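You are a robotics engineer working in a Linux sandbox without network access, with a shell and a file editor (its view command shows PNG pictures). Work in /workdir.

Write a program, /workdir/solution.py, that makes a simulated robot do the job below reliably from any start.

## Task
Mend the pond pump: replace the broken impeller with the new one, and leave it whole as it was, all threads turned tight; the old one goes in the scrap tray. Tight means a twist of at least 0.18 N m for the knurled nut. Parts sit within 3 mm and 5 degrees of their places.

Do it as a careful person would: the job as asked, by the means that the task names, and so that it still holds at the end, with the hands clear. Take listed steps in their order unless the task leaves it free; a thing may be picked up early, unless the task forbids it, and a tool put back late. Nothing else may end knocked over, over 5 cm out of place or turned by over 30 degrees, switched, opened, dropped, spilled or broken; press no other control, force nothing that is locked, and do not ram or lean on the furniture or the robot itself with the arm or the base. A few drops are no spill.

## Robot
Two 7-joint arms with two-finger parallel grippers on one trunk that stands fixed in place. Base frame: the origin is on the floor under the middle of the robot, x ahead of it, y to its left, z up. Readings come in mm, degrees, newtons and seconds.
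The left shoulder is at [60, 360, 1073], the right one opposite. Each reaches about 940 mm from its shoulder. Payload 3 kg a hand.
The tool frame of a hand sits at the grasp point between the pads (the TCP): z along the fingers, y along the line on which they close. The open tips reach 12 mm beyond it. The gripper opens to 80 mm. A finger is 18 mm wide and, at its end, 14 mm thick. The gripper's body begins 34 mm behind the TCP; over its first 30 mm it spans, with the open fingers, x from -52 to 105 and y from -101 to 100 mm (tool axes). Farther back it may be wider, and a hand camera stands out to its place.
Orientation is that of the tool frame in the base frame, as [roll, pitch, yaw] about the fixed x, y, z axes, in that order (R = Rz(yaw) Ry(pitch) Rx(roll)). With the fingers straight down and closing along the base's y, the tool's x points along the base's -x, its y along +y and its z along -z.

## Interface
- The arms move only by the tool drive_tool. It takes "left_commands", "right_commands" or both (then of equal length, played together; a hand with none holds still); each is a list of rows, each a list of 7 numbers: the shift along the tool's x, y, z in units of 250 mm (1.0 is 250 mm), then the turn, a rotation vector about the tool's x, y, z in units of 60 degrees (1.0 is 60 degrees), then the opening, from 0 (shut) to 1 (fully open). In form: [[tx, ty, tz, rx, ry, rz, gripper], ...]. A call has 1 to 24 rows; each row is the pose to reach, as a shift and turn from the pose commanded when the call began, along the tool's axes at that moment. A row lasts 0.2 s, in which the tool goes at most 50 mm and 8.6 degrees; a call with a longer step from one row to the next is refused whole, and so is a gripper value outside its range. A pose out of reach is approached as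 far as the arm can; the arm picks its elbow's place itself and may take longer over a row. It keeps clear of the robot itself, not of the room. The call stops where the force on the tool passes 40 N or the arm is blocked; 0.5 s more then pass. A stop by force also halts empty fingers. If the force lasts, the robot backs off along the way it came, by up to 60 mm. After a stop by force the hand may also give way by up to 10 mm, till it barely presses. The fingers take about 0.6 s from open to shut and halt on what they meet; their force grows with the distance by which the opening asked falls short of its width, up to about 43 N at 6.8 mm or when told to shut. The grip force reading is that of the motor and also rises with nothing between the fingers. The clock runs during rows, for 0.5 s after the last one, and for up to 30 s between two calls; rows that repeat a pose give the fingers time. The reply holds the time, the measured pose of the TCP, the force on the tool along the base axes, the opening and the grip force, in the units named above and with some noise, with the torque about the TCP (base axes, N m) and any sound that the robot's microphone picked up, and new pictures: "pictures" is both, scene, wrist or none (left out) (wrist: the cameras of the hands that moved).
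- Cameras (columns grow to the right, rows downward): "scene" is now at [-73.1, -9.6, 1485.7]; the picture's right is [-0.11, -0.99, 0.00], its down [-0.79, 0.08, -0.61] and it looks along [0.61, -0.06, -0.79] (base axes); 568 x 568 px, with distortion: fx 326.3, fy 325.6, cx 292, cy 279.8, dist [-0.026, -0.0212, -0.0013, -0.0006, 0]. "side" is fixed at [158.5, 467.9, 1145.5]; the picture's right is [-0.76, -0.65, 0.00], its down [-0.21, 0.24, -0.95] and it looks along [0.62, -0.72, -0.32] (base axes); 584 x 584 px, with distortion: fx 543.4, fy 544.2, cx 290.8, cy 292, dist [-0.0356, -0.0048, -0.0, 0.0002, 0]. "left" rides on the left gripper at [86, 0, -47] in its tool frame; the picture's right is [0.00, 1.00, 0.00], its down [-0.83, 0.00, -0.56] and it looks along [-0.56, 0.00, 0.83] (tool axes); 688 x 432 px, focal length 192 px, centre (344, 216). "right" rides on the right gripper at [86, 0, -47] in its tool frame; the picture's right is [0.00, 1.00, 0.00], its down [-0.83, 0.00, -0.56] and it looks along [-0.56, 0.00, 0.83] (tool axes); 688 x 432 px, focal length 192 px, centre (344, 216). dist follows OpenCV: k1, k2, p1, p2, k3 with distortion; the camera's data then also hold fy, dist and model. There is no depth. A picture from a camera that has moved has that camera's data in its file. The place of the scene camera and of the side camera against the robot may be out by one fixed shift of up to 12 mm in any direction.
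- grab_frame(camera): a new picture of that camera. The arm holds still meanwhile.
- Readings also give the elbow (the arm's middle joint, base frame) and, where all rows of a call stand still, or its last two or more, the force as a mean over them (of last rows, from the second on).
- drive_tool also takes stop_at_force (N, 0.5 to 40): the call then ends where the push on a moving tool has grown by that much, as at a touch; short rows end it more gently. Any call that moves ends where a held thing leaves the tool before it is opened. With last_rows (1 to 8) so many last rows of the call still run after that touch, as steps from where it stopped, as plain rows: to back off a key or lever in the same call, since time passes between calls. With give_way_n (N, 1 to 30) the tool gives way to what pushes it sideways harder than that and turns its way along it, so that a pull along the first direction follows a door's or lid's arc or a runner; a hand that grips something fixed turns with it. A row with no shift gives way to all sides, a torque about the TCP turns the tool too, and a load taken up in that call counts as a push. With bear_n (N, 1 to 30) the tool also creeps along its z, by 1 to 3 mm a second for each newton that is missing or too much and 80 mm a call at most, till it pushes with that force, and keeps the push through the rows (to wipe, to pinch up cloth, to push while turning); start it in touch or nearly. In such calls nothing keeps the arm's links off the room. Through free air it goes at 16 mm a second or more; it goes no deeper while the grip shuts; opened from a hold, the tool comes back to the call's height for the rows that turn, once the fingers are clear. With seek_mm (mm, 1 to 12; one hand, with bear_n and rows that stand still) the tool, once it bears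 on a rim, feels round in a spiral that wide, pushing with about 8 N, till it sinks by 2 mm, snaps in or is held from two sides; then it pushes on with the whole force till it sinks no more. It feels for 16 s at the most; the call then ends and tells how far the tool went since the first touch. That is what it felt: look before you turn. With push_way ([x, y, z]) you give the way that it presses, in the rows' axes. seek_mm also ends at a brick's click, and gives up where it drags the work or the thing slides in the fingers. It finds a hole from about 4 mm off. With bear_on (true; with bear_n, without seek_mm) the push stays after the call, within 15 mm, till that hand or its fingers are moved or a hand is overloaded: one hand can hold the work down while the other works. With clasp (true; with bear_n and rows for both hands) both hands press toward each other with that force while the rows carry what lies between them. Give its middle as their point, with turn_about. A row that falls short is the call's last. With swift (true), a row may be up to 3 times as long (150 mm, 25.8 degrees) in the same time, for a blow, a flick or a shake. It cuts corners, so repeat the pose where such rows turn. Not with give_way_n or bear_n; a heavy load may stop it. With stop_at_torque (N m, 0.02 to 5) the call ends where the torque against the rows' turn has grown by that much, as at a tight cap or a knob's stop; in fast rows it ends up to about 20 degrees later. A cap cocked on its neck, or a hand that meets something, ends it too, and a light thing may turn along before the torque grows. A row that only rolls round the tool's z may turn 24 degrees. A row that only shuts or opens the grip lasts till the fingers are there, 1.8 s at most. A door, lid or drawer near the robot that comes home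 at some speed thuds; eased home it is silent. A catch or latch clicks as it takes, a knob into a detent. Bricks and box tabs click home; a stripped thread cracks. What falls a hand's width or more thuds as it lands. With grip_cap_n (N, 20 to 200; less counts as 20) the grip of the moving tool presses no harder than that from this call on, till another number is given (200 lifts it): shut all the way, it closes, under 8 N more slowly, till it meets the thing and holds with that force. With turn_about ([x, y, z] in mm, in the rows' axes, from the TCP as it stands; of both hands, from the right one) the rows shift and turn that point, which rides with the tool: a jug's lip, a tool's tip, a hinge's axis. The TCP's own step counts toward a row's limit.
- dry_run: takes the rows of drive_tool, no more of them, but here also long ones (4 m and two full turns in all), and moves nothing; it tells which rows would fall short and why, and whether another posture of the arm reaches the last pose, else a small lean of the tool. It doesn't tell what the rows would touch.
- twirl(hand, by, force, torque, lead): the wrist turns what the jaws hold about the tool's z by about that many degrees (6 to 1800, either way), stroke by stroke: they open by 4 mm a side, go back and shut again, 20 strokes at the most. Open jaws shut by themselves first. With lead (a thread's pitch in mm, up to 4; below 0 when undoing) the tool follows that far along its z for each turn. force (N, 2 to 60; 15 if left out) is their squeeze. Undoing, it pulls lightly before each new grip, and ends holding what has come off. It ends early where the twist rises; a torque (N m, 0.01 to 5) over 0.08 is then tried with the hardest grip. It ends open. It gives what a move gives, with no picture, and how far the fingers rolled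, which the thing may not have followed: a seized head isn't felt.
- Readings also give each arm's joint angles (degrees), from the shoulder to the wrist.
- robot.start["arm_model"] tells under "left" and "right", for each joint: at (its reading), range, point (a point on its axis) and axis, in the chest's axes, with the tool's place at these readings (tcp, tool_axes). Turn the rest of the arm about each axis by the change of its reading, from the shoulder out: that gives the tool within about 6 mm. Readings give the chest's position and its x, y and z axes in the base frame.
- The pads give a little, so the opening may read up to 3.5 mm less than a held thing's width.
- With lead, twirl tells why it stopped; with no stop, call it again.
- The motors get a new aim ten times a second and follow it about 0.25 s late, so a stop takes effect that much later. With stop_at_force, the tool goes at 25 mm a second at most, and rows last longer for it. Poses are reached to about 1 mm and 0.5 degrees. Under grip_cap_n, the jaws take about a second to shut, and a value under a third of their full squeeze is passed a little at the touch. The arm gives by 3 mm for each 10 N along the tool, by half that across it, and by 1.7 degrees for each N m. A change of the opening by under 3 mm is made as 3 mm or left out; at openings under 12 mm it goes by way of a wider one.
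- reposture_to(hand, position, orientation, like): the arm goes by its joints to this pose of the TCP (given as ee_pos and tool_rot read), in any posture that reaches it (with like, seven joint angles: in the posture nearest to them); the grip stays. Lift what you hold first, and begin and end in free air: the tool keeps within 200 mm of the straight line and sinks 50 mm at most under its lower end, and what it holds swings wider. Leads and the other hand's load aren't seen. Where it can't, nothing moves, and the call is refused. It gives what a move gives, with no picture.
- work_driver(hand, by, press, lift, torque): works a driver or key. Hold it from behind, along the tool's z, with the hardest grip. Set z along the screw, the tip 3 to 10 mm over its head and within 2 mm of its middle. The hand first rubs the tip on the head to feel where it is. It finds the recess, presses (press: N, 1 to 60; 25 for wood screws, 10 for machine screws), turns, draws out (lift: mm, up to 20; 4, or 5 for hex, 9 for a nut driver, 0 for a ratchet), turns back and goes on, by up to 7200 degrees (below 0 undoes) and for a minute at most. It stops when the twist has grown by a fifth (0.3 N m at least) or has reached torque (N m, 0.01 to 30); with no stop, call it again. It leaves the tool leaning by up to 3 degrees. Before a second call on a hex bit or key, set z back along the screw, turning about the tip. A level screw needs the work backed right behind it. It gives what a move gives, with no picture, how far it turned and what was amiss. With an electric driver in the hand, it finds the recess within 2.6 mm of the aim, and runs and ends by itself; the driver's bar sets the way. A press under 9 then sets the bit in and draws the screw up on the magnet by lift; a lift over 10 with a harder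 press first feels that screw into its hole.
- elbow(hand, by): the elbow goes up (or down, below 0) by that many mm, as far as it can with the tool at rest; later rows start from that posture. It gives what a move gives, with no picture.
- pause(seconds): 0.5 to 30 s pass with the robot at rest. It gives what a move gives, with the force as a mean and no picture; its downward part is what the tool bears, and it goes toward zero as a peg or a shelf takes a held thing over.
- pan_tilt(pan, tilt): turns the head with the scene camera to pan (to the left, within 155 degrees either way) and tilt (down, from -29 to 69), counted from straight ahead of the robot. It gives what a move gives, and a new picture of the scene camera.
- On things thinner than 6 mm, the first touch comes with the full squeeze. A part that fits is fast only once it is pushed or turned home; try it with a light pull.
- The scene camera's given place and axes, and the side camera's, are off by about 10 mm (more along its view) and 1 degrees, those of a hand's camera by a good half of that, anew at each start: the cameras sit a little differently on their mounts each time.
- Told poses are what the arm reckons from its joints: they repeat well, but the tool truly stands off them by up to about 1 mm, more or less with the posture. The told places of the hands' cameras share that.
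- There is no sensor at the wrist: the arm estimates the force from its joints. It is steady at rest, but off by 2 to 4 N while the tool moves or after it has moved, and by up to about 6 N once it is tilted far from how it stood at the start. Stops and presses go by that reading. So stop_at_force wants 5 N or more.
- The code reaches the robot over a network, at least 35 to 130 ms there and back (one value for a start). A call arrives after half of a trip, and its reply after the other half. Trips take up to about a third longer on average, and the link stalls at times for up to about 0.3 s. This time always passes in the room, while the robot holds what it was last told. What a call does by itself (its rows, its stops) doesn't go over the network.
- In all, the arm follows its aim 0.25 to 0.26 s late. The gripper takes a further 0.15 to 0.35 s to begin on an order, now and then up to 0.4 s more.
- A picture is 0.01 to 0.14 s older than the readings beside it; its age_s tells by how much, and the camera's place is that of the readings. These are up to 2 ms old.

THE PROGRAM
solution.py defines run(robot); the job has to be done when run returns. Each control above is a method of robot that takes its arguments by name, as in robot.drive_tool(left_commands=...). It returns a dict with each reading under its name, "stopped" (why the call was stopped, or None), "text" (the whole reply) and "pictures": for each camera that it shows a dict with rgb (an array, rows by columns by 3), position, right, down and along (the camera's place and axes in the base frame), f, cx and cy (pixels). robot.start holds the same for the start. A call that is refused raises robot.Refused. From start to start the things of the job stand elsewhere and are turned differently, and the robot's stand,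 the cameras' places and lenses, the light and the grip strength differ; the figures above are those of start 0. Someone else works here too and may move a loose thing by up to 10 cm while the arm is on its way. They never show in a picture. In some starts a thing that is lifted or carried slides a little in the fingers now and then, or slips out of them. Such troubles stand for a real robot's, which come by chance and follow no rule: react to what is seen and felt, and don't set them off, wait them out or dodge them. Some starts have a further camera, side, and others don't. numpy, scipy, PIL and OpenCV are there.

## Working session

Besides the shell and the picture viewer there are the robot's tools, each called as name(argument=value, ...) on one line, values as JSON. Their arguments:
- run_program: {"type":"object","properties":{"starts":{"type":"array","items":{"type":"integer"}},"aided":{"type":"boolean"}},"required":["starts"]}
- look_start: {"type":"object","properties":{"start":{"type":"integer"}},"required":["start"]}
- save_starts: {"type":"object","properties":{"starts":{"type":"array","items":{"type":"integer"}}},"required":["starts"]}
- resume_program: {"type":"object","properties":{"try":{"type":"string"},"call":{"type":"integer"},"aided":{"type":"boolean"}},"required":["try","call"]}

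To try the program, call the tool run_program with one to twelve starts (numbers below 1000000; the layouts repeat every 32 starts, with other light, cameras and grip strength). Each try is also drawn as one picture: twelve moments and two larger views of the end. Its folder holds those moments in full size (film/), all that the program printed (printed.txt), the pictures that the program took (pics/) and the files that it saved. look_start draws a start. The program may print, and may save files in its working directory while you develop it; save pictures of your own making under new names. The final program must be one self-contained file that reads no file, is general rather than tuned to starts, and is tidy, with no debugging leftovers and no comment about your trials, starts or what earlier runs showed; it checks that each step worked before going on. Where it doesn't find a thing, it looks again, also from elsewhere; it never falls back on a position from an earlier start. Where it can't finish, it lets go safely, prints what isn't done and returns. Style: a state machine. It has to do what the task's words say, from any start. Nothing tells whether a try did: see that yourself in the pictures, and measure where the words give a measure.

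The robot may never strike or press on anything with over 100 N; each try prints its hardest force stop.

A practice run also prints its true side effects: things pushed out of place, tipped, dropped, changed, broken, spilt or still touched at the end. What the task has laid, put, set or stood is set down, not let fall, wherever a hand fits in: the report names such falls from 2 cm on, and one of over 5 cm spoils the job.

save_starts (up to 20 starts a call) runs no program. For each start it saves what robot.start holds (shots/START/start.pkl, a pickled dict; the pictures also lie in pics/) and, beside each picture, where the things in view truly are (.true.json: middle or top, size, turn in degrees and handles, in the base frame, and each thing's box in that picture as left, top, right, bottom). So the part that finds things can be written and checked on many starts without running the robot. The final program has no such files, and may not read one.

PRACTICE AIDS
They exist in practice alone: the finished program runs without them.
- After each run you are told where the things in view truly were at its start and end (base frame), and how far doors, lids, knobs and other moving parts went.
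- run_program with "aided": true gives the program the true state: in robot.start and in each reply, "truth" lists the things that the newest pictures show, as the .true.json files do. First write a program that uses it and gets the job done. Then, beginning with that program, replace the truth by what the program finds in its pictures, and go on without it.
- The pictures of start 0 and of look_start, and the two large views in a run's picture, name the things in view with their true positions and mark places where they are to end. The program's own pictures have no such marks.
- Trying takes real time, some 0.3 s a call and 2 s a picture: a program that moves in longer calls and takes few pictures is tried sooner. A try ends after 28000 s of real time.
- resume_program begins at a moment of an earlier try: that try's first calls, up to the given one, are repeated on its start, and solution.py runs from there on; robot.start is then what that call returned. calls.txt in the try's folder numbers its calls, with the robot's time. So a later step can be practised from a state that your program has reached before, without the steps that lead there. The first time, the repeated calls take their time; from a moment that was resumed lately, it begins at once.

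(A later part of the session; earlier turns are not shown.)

View /workdir/pics/side0.png

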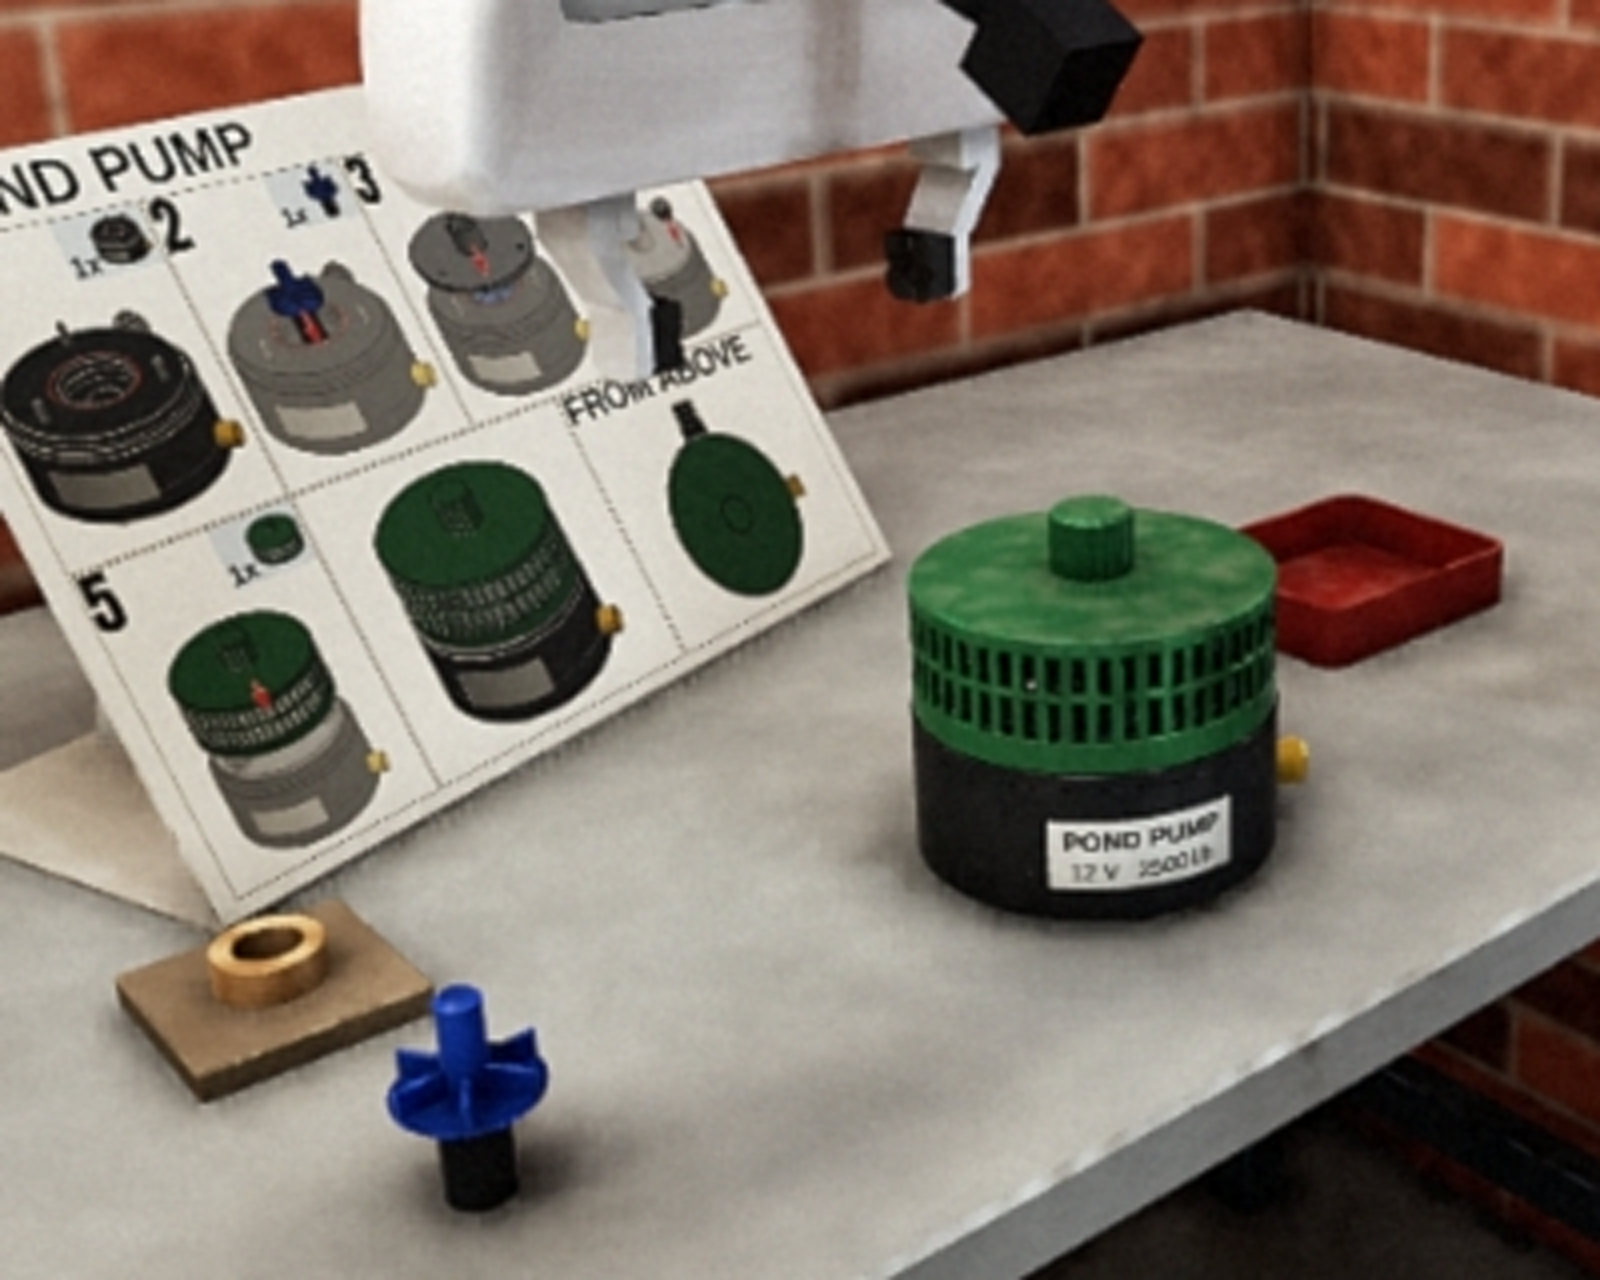

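View /workdir/pics/scenes0.png

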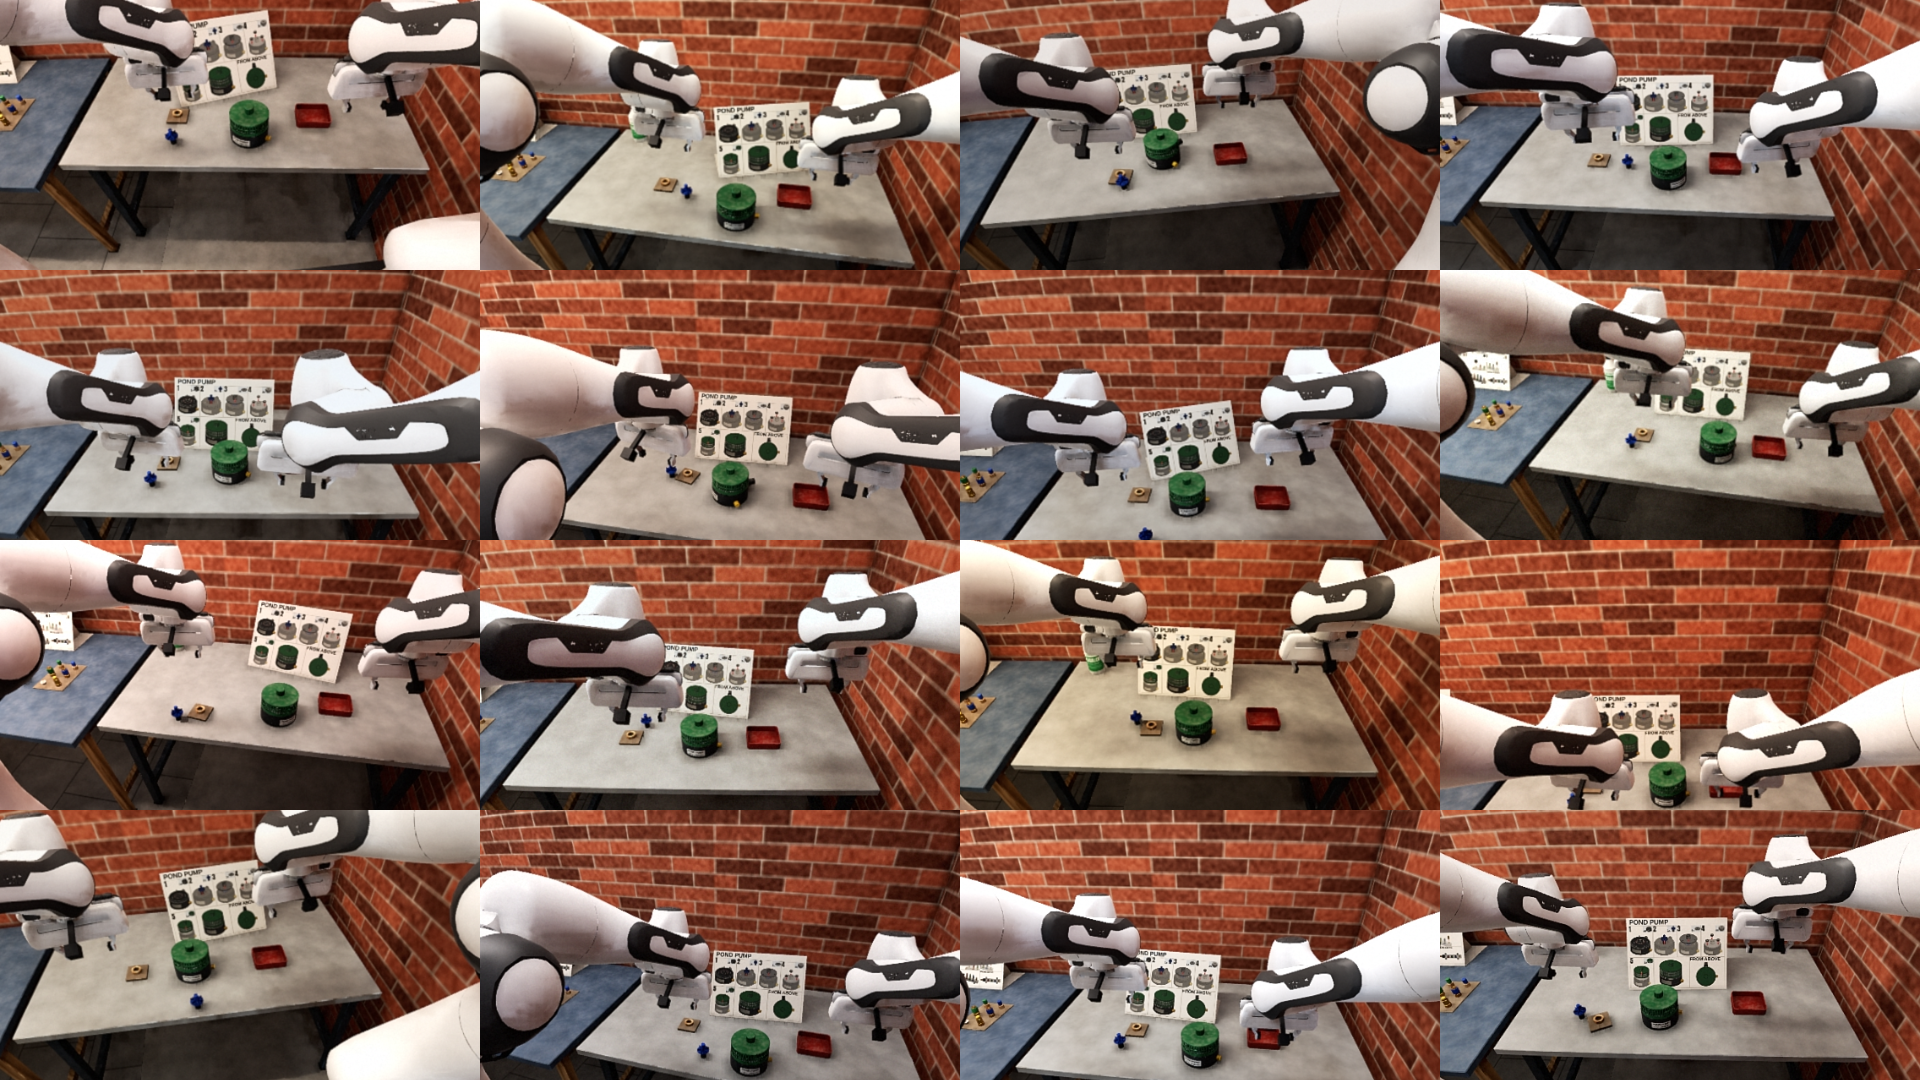

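```bash
cd /workdir; cat > summ.py <<'E'
import json,glob,pickle
import numpy as np
def truth(s):
    th={}
    for f in glob.glob(f'shots/{s}/pics/*.true.json'):
        for t in json.load(open(f))['things']:
            th.setdefault(t['name'],{})[tuple(t.get('centre',t.get('top')))]=t
    return th
if __name__=='__main__':
  names=set()
  for s in range(32):
    d=pickle.load(open(f'shots/{s}/start.pkl','rb'))
    th=truth(s); names|=set(th)
    def g(n):
        if n not in th: return '-'
        k=list(th[n])[0]; return f"({k[0]:4.0f},{k[1]:5.0f},{k[2]:4.0f}) {th[n][k]['yaw']:5.0f}"
    print(f'{s:2d}','cage',g('strainer cage'),'| imp',g('new impeller'),'| board',g('parts board'),'| tray',g('scrap tray'))
  print(names)
E
python3 summ.py
```

```text
 0 cage ( 676,  -83, 840)  -123 | imp ( 670,  197, 774)   -33 | board ( 810,  187, 753)   -97 | tray ( 746, -339, 744)   -97
 1 cage ( 647,  140, 840)   -85 | imp ( 717,  352, 774)  -152 | board ( 767,  464, 753)   -87 | tray ( 798,  -65, 744)   -87
 2 cage ( 814,  141, 840)  -138 | imp ( 657,  280, 774)  -136 | board ( 713,  302, 753)   -95 | tray ( 822, -138, 744)   -86
 3 cage ( 756,  -52, 840)   -60 | imp ( 845,  108, 774)  -157 | board - | tray ( 807, -290, 744)  -100
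 4 cage ( 764,  204, 840)  -104 | imp ( 658,  482, 774)    48 | board ( 783,  461, 753)   -83 | tray ( 852,  -64, 744)   -83
 5 cage ( 704,  366, 840)  -139 | imp ( 709,  635, 774)    97 | board - | tray ( 804,   73, 744)   -76
 6 cage ( 742,  -36, 840)   -92 | imp ( 580,  115, 774)   -51 | board ( 814,  154, 753)  -100 | tray ( 725, -369, 744)  -100
 7 cage ( 757,  -34, 840)   -65 | imp ( 759,  314, 774)    90 | board ( 832,  283, 753)   -94 | tray ( 798, -246, 744)   -94
 8 cage ( 737,  -71, 840)   -59 | imp ( 694,  320, 774)   -47 | board ( 733,  239, 753)  -105 | tray ( 802, -302, 744)   -95
 9 cage ( 768,  129, 840)   -98 | imp ( 882,  368, 774)   -44 | board - | tray ( 818, -118, 744)   -89
10 cage ( 684,   40, 840)   -98 | imp ( 735,  272, 774)   -94 | board ( 704,  209, 753)   -89 | tray ( 759, -237, 744)   -90
11 cage ( 727,  161, 840)   -97 | imp ( 643,  499, 774)    49 | board ( 751,  468, 753)   -87 | tray ( 778,  -61, 744)   -87
12 cage ( 741,  -93, 840)  -104 | imp ( 556,  -71, 774)    60 | board - | tray ( 712, -401, 744)  -100
13 cage ( 710,   95, 840)   -80 | imp ( 707,  270, 774)   -64 | board ( 873,  381, 753)   -93 | tray ( 849, -148, 744)   -93
14 cage ( 738,   91, 840)  -110 | imp ( 762,  409, 774)   128 | board ( 863,  373, 753)   -91 | tray ( 849, -157, 744)   -91
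15 cage ( 677,  146, 840)   -79 | imp ( 659,  451, 774)     4 | board ( 636,  373, 753)   -62 | tray ( 768, -196, 744)   -88
16 cage ( 677,  -50, 840)   -85 | imp ( 712,  239, 774)   176 | board ( 805,  204, 753)   -99 | tray ( 724, -320, 744)   -99
17 cage ( 790,   86, 840)   -84 | imp ( 687,  324, 774)  -143 | board ( 811,  344, 753)   -89 | tray ( 820, -185, 744)   -89
18 cage ( 762,   34, 840)   -74 | imp ( 714,  220, 774)   118 | board ( 776,  224, 753)   -76 | tray ( 763, -221, 744)  -100
19 cage ( 771,   46, 840)  -140 | imp ( 745,  251, 774)  -117 | board ( 893,  347, 753)   -96 | tray ( 841, -180, 744)   -96
20 cage ( 792,   64, 840)  -158 | imp ( 836,  356, 774)   127 | board ( 786,  270, 753)   -89 | tray ( 799, -260, 744)   -89
21 cage ( 710,  212, 840)   -46 | imp ( 553,  486, 765)  -120 | board ( 661,  515, 753)   -71 | tray ( 829,  -29, 744)   -78
22 cage ( 800,  -50, 840)  -124 | imp ( 902,  203, 786)    58 | board - | tray ( 814, -280, 744)   -94
23 cage ( 749,  195, 840)   -72 | imp ( 590,  468, 774)    -4 | board ( 688,  459, 753)   -77 | tray ( 808,  -57, 744)   -77
24 cage ( 657,  -83, 840)   -63 | imp ( 905,  136, 774)   -86 | board - | tray ( 716, -386, 744)  -102
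25 cage ( 723,  341, 840)   -73 | imp ( 603,  574, 774)   -52 | board - | tray ( 785,   14, 744)   -81
26 cage ( 730,  221, 840)   -82 | imp ( 579,  265, 774)    30 | board ( 741,  473, 753)   -78 | tray ( 855,  -45, 744)   -78
27 cage ( 704,  -24, 840)   -67 | imp ( 694,  178, 774)   -45 | board ( 815,  214, 753)   -94 | tray ( 773, -315, 744)   -94
28 cage ( 746,  120, 840)   -93 | imp ( 818,  386, 774)   129 | board ( 806,  327, 753)   -76 | tray ( 752, -135, 744)   -92
29 cage ( 721,   -1, 840)  -132 | imp ( 677,  264, 774)   101 | board ( 796,  281, 753)   -88 | tray ( 810, -249, 744)   -88
30 cage ( 667,  332, 840)   -57 | imp ( 532,  507, 774)  -102 | board - | tray ( 817,   50, 744)   -79
31 cage ( 704,  -99, 840)   -78 | imp ( 706,  135, 774)   127 | board ( 764,   72, 753)   -80 | tray ( 730, -410, 744)  -104
{'pump housing', 'strainer cage', 'new impeller', 'scrap tray', 'parts board', 'pump cover', 'knurled nut'}
```

View /workdir/pics/scenes1.png

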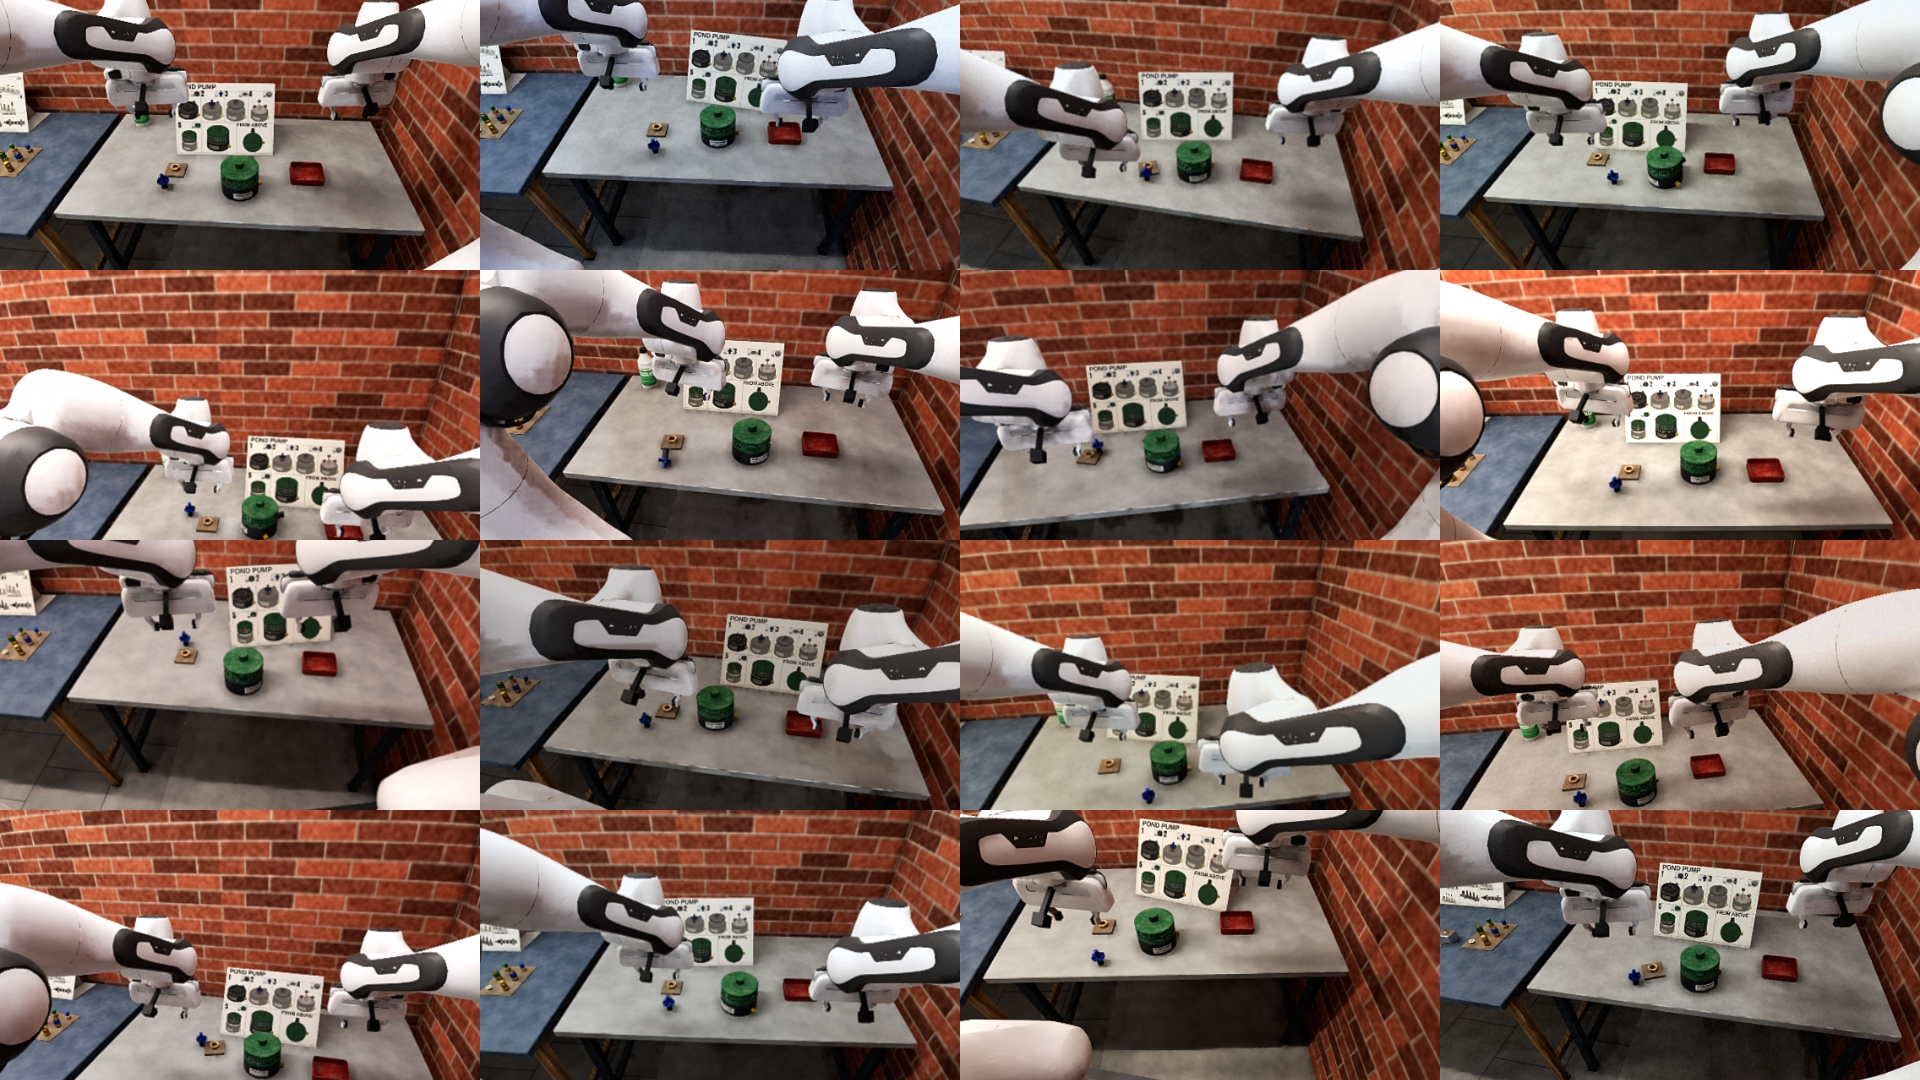

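```bash
cd /workdir; cat > crops.py <<'E'
import pickle,cv2,numpy as np,json,sys
from summ import truth
def proj(p,X):
    X=np.atleast_2d(X)-p['position']
    x=X@p['right']/(X@p['along']); y=X@p['down']/(X@p['along'])
    if 'dist' in p:
        k1,k2,p1,p2,k3=p['dist']; r=x*x+y*y; s=1+k1*r+k2*r*r+k3*r**3
        x,y=x*s+2*p1*x*y+p2*(r+2*x*x),y*s+p1*(r+2*y*y)+2*p2*x*y
    return np.stack([p['cx']+p['f']*x,p['cy']+p.get('fy',p['f'])*y],1)
def crop(p,X,half,out=300):
    u,v=proj(p,X)[0]; d=(np.array(X)-p['position'])@p['along']
    h=half*p['f']/d
    M=np.array([[2*h/out,0,u-h],[0,2*h/out,v-h]])
    return cv2.warpAffine(p['rgb'],M,(out,out),flags=cv2.WARP_INVERSE_MAP|cv2.INTER_CUBIC)
if __name__=='__main__':
    rows=[]
    for s in [21,22,2,15,24]:
        d=pickle.load(open(f'shots/{s}/start.pkl','rb'))
        th=truth(s); X=list(th['new impeller'])[0]
        print(s,th['new impeller'], th.get('parts board'))
        rows.append(np.hstack([crop(d['pictures'][c],X,110) for c in ['scene','side','left','right']]))
    cv2.imwrite('pics/c.png',np.vstack(rows)[...,::-1])
E
python3 crops.py
```

```text
21 {(553.0, 486.0, 765.0): {'name': 'new impeller', 'centre': [553.0, 486.0, 765.0], 'size': [46.0, 46.0, 68.0], 'yaw': -120.0, 'tilt': 128, 'foot_top_z': [719.0, 811.0], 'box': [401, 114, 431, 157]}} {(661.0, 515.0, 753.0): {'name': 'parts board', 'centre': [661.0, 515.0, 753.0], 'size': [80.0, 80.0, 26.0], 'yaw': -71.0, 'tilt': 0, 'foot_top_z': [740.0, 766.0], 'box': [393, 164, 439, 210]}}
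22 {(902.0, 203.0, 786.0): {'name': 'new impeller', 'centre': [902.0, 203.0, 786.0], 'size': [46.0, 46.0, 68.0], 'yaw': 58.0, 'tilt': 0, 'foot_top_z': [752.0, 820.0], 'box': [328, 276, 345, 301]}} None
2 {(657.0, 280.0, 774.0): {'name': 'new impeller', 'centre': [657.0, 280.0, 774.0], 'size': [46.0, 46.0, 68.0], 'yaw': -136.0, 'tilt': 0, 'foot_top_z': [740.0, 808.0], 'box': [344, 208, 367, 233]}} {(713.0, 302.0, 753.0): {'name': 'parts board', 'centre': [713.0, 302.0, 753.0], 'size': [80.0, 80.0, 26.0], 'yaw': -95.0, 'tilt': 0, 'foot_top_z': [740.0, 766.0], 'box': [344, 218, 383, 248]}}
15 {(659.0, 451.0, 774.0): {'name': 'new impeller', 'centre': [659.0, 451.0, 774.0], 'size': [46.0, 46.0, 68.0], 'yaw': 4.0, 'tilt': 0, 'foot_top_z': [740.0, 808.0], 'box': [367, 191, 392, 218]}} {(636.0, 373.0, 753.0): {'name': 'parts board', 'centre': [636.0, 373.0, 753.0], 'size': [80.0, 80.0, 26.0], 'yaw': -62.0, 'tilt': 0, 'foot_top_z': [740.0, 766.0], 'box': [309, 159, 366, 212]}}
24 {(905.0, 136.0, 774.0): {'name': 'new impeller', 'centre': [905.0, 136.0, 774.0], 'size': [46.0, 46.0, 68.0], 'yaw': -86.0, 'tilt': 0, 'foot_top_z': [740.0, 808.0], 'box': [352, 264, 368, 286]}} None
```

View /workdir/pics/c.png

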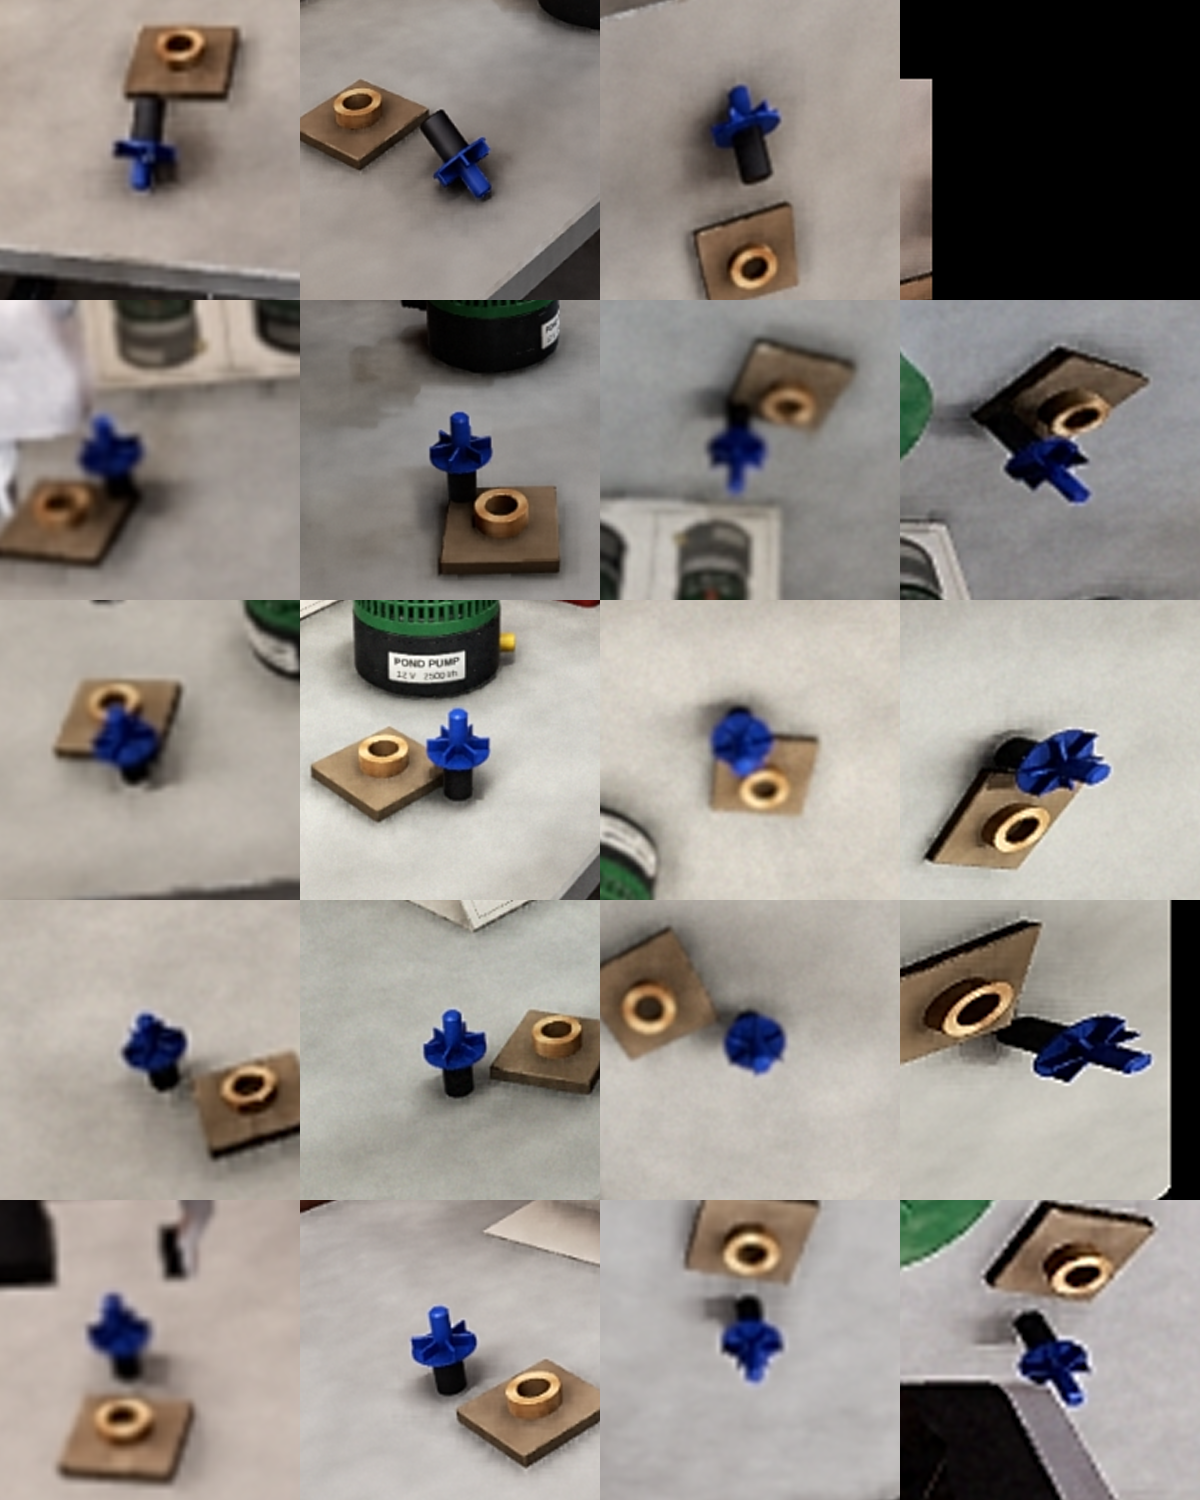

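```bash
cd /workdir; cat > reach.py <<'E'
from summ import truth
import numpy as np
for s in range(32):
    th=truth(s)
    c=np.array(list(th['pump cover'])[0][:2]); yaw=list(th['pump cover'].values())[0]['yaw']
    n=[c+51*np.array([np.cos(np.radians(yaw+a)),np.sin(np.radians(yaw+a))]) for a in (0,120,240)]
    L=np.array([60,360]);R=np.array([60,-360])
    f=lambda p:'%3.0f/%3.0f'%(np.linalg.norm(p-L),np.linalg.norm(p-R))
    imp=np.array(list(th['new impeller'])[0][:2]); tr=np.array(list(th['scrap tray'])[0][:2])
    print(s,'c',f(c),'nuts',[f(p) for p in n],'imp',f(imp),'tray',f(tr))
E
python3 reach.py
cat > lib0.py <<'E'
import numpy as np, cv2, pickle, time
from scipy.spatial.transform import Rotation as Rot
np.set_printoptions(precision=2, suppress=True, linewidth=200)

def down(yaw=0.0, tilt=0.0):
    """Fingers down; yaw 0 has the camera toward the robot; tilt swings the fingers away from the camera."""
    return (Rot.from_euler('z', 180 + yaw, degrees=True) * Rot.from_euler('x', 180, degrees=True) * Rot.from_euler('y', -tilt, degrees=True)).as_matrix()

class Bot:
    def __init__(s, robot):
        s.r = robot; s.last = robot.start; s.grip = {h: min(1, robot.start[h+'_finger_gap']/80) for h in ('left', 'right')}
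        s.log = []
    def pose(s, h):
        return np.array(s.last[h+'_ee_pos'], float), Rot.from_euler('xyz', s.last[h+'_tool_rot'], degrees=True).as_matrix()
    def call(s, name, **k):
        s.last = getattr(s.r, name)(**k)
        return s.last
    def say(s, h, tag=''):
        l = s.last
        print(tag, 't', l['time_s'], 'pos', l[h+'_ee_pos'], 'rot', l[h+'_tool_rot'], 'F', l[h+'_contact_force'], 'T', l[h+'_wrist_torque'], 'gap', l[h+'_finger_gap'], 'gf', l[h+'_gripper_force'], 'stop', l['stopped'], 'q', l[h+'_joint angles'], [x for x in l['text'].split('\n') if 'ound' in x or 'ear' in x])
    def move(s, h, p=None, R=None, g=None, step=40, hold=0, **k):
        if g is not None: s.grip[h] = g/80
        while True:
            p0, R0 = s.pose(h)
            d = R0.T @ (np.array(p, float) - p0) if p is not None else np.zeros(3)
            w = np.degrees(Rot.from_matrix(R0.T @ R).as_rotvec()) if R is not None else np.zeros(3)
            n = max(1, int(np.ceil(max(np.linalg.norm(d)/step, np.linalg.norm(w)/8))))
            m = min(n, 24-hold)
            rows = [[*(d*i/n/250), *(w*i/n/60), s.grip[h]] for i in range(1, m+1)]
            rows += [rows[-1]]*hold
            s.call('drive_tool', **{h+'_commands': [[float(x) for x in r] for r in rows]}, **k)
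            if m == n or s.last['stopped']: return s.last
    def rel(s, h, d=(0, 0, 0), w=(0, 0, 0), n=1, g=None, hold=0, **k):
        if g is not None: s.grip[h] = g/80
        p0, R0 = s.pose(h)
        d = R0.T @ np.array(d, float); w = np.array(w, float)
        rows = [[*(d*i/n/250), *(w*i/n/60), s.grip[h]] for i in range(1, n+1)]
        rows += [rows[-1]]*hold
        return s.call('drive_tool', **{h+'_commands': [[float(x) for x in r] for r in rows]}, **k)
    def snap(s, cam):
        r = s.r.grab_frame(camera=cam)
        s.tr(r)
        return r['pictures'][cam]
    def tr(s, r):
        if 'truth' in r:
            s.truth = r['truth']
            t = r['truth']; t = t['things'] if isinstance(t, dict) else t
            print('   truth:', '; '.join(f"{x['name']} {x.get('centre', x.get('top'))} y{x['yaw']} t{x.get('tilt')}" for x in t))
E
cat > e1.py <<'E'

def run(robot):
    b = Bot(robot)
    print(robot.start['truth'])
    print([x for x in dir(robot) if not x.startswith('_')])
    h='right'
    b.move('left', [500, 400, 1050], down(0)); b.say('left')
    print(b.last['text'])
    b.move(h, [740, -60, 960], down(0, 45)); b.say(h); b.snap(h)
    b.move(h, [820, -20, 900], down(0, 45)); b.say(h); b.snap(h)
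    b.move(h, [740, -60, 960], down(0, 0)); b.say(h)
    b.move(h, [676, -83.5, 960], down(0)); b.say(h); b.snap(h)
    b.move(h, [676, -83.5, 900], down(0)); b.say(h); b.snap(h)
    b.move(h, [676, -83.5, 872], down(0), stop_at_force=8); b.say(h); b.snap(h)
    b.rel(h, g=0, hold=1); b.say(h, 'grip'); b.snap(h)
    for i in range(8):
        b.rel(h, [0, 0, 2], hold=2); b.say(h, 'up')
        b.snap('side')
    b.rel(h, [0, 0, 40], n=4); b.say(h); b.snap(h); b.snap('side')
E
cat lib0.py e1.py > solution.py
```

```text
0 c 759/675 nuts ['764/633', '803/721', '714/674'] imp 631/826 tray 979/686
1 c 627/771 nuts ['650/743', '657/822', '576/751'] imp 657/969 tray 852/795
2 c 785/905 nuts ['760/855', '836/938', '762/925'] imp 602/875 tray 910/794
3 c 809/761 nuts ['854/768', '810/803', '765/715'] imp 824/914 tray 990/750
4 c 721/902 nuts ['722/862', '766/949', '678/897'] imp 610/1033 tray 898/846
5 c 644/970 nuts ['606/920', '692/991', '637/1002'] imp 705/1188 tray 797/861
6 c 789/755 nuts ['814/733', '817/806', '738/729'] imp 575/704 tray 987/665
7 c 801/769 nuts ['843/771', '807/814', '755/726'] imp 701/971 tray 955/747
8 c 803/736 nuts ['848/745', '801/777', '761/689'] imp 635/930 tray 994/744
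9 c 745/860 nuts ['755/827', '784/910', '697/847'] imp 822/1098 tray 896/796
10 c 701/741 nuts ['720/709', '736/791', '651/726'] imp 681/925 tray 919/710
11 c 696/846 nuts ['706/811', '736/896', '648/835'] imp 599/1038 tray 832/778
12 c 818/731 nuts ['836/703', '852/782', '768/712'] imp 657/574 tray 1002/653
13 c 702/793 nuts ['730/773', '727/844', '651/765'] imp 653/903 tray 938/817
14 c 729/814 nuts ['733/774', '773/861', '685/810'] imp 704/1041 tray 943/815
15 c 653/798 nuts ['680/775', '680/849', '602/772'] imp 606/1008 tray 900/727
16 c 741/690 nuts ['774/673', '761/741', '690/660'] imp 663/885 tray 950/665
17 c 780/855 nuts ['804/835', '809/906', '729/828'] imp 628/928 tray 935/780
18 c 775/806 nuts ['809/796', '793/855', '725/770'] imp 669/874 tray 912/717
19 c 777/819 nuts ['756/769', '828/853', '750/837'] imp 694/918 tray 950/801
20 c 790/846 nuts ['754/795', '839/866', '779/878'] imp 776/1056 tray 965/746
21 c 667/866 nuts ['710/870', '671/909', '622/821'] imp 509/979 tray 862/837
22 c 846/802 nuts ['843/760', '892/848', '805/801'] imp 857/1013 tray 989/758
23 c 708/885 nuts ['736/868', '734/935', '657/853'] imp 541/983 tray 856/807
24 c 743/658 nuts ['789/662', '742/702', '701/614'] imp 874/980 tray 993/657
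25 c 663/965 nuts ['681/941', '698/1016', '613/940'] imp 584/1080 tray 803/816
26 c 684/887 nuts ['703/860', '718/938', '634/865'] imp 528/812 tray 892/855
27 c 750/726 nuts ['792/724', '757/773', '703/685'] imp 660/832 tray 982/714
28 c 727/837 nuts ['743/807', '763/888', '677/819'] imp 758/1064 tray 851/728
29 c 753/752 nuts ['743/704', '802/792', '717/763'] imp 624/878 tray 966/758
30 c 608/920 nuts ['639/908', '630/970', '557/886'] imp 494/987 tray 818/861
31 c 791/695 nuts ['830/687', '804/743', '743/656'] imp 684/814 tray 1021/672
```

run_program(starts=[0], aided=true)

```text
start 0: the program ran to its end; ended at 26 s after 33 calls; force stops 0; side effects: pond cage is still touched; picture: runs/003_start0/film.png
truly, at the start (base frame, mm): pump housing middle [685.0, -97.0, 783.0], turned -123.0 degrees; new impeller middle [670.0, 197.0, 774.0], turned -33.0 degrees; pump cover middle [676.0, -84.0, 826.0], turned -123.0 degrees; knurled nut middle [648.0, -126.0, 824.0], turned -123.0 degrees; knurled nut middle [653.0, -38.0, 824.0], turned -123.0 degrees; strainer cage middle [676.0, -83.0, 840.0], turned -123.0 degrees; scrap tray top [746.0, -339.0, 744.0], turned -97.0 degrees; parts board middle [810.0, 187.0, 753.0], turned -97.0 degrees
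truly, at the end (base frame, mm): pump housing middle [685.0, -97.0, 783.0], turned -123.0 degrees; new impeller middle [670.0, 197.0, 774.0], turned -33.0 degrees; pump cover middle [676.0, -84.0, 826.0], turned -123.0 degrees; knurled nut middle [648.0, -126.0, 824.0], turned -123.0 degrees; knurled nut middle [727.0, -86.0, 824.0], turned -123.0 degrees; knurled nut middle [653.0, -38.0, 824.0], turned -123.0 degrees; strainer cage middle [676.0, -83.0, 896.0], turned -123.0 degrees; scrap tray top [746.0, -339.0, 744.0], turned -97.0 degrees; scrap tray middle [746.0, -339.0, 755.0], turned -97.0 degrees; leaflet middle [1005.0, -8.0, 873.0], turned -78.0 degrees; parts board middle [810.0, 187.0, 753.0], turned -97.0 degrees
t0; leaflet [1005.0, -8.0, 873.0] y-78.0 t0
up t 23.6 pos [675.8, -83.8, 885.8] rot [-180.0, -0.1, -179.9] F [0.3, 0.1, -2.2] T [-0.09, 0.06, -0.05] gap 31.0 gf 43.3 stop None q [-5.0, 40.1, 34.3, 96.4, -27.3, 52.2, 40.1] []
   truth: pump housing [685.0, -97.0, 783.0] y-123.0 t0; new impeller [670.0, 197.0, 774.0] y-33.0 t0; pump cover [676.0, -84.0, 826.0] y-123.0 t0; knurled nut [648.0, -126.0, 824.0] y-123.0 t0; knurled nut [653.0, -38.0, 824.0] y-123.0 t0; strainer cage [676.0, -83.0, 853.0] y-123.0 t1; scrap tray [746.0, -339.0, 744.0] y-97.0 tNone; scrap tray [746.0, -339.0, 755.0] y-97.0 t0; parts board [810.0, 187.0, 753.0] y-97.0 t0; leaflet [1005.0, -8.0, 873.0] y-78.0 t0
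up t 24.9 pos [676.1, -83.9, 887.3] rot [-180.0, -0.1, -179.9] F [0.6, -0.2, -2.3] T [-0.13, 0.07, -0.02] gap 31.0 gf 43.2 stop None q [-5.0, 39.9, 34.4, 96.4, -27.2, 52.4, 40.0] []
   truth: pump housing [685.0, -97.0, 783.0] y-123.0 t0; new impeller [670.0, 197.0, 774.0] y-33.0 t0; pump cover [676.0, -84.0, 826.0] y-123.0 t0; knurled nut [648.0, -126.0, 824.0] y-123.0 t0; knurled nut [653.0, -38.0, 824.0] y-123.0 t0; strainer cage [676.0, -83.0, 855.0] y-123.0 t1; scrap tray [746.0, -339.0, 744.0] y-97.0 tNone; scrap tray [746.0, -339.0, 755.0] y-97.0 t0; parts board [810.0, 187.0, 753.0] y-97.0 t0; leaflet [1005.0, -8.0, 873.0] y-78.0 t0
 t 26.3 pos [675.8, -83.6, 928.3] rot [-179.9, -0.1, -179.9] F [0.9, -0.2, -1.0] T [0.03, 0.15, -0.06] gap 31.0 gf 42.6 stop None q [-6.9, 36.8, 37.1, 95.7, -25.7, 56.4, 39.2] []
   truth: pump housing [685.0, -97.0, 783.0] y-123.0 t0; new impeller [670.0, 197.0, 774.0] y-33.0 t0; pump cover [676.0, -84.0, 826.0] y-123.0 t0; knurled nut [648.0, -126.0, 824.0] y-123.0 t0; knurled nut [653.0, -38.0, 824.0] y-123.0 t0; strainer cage [676.0, -83.0, 896.0] y-123.0 t1; scrap tray [746.0, -339.0, 744.0] y-97.0 tNone; scrap tray [746.0, -339.0, 755.0] y-97.0 t0; leaflet [1005.0, -8.0, 873.0] y-78.0 t0; parts board [810.0, 187.0, 753.0] y-97.0 t0
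   truth: pump housing [685.0, -97.0, 783.0] y-123.0 t0; new impeller [670.0, 197.0, 774.0] y-33.0 t0; pump cover [676.0, -84.0, 826.0] y-123.0 t0; knurled nut [648.0, -126.0, 824.0] y-123.0 t0; knurled nut [727.0, -86.0, 824.0] y-123.0 t0; knurled nut [653.0, -38.0, 824.0] y-123.0 t0; strainer cage [676.0, -83.0, 896.0] y-123.0 t1; scrap tray [746.0, -339.0, 744.0] y-97.0 tNone; scrap tray [746.0, -339.0, 755.0] y-97.0 t0; leaflet [1005.0, -8.0, 873.0] y-78.0 t0; parts board [810.0, 187.0, 753.0] y-97.0 t0
```

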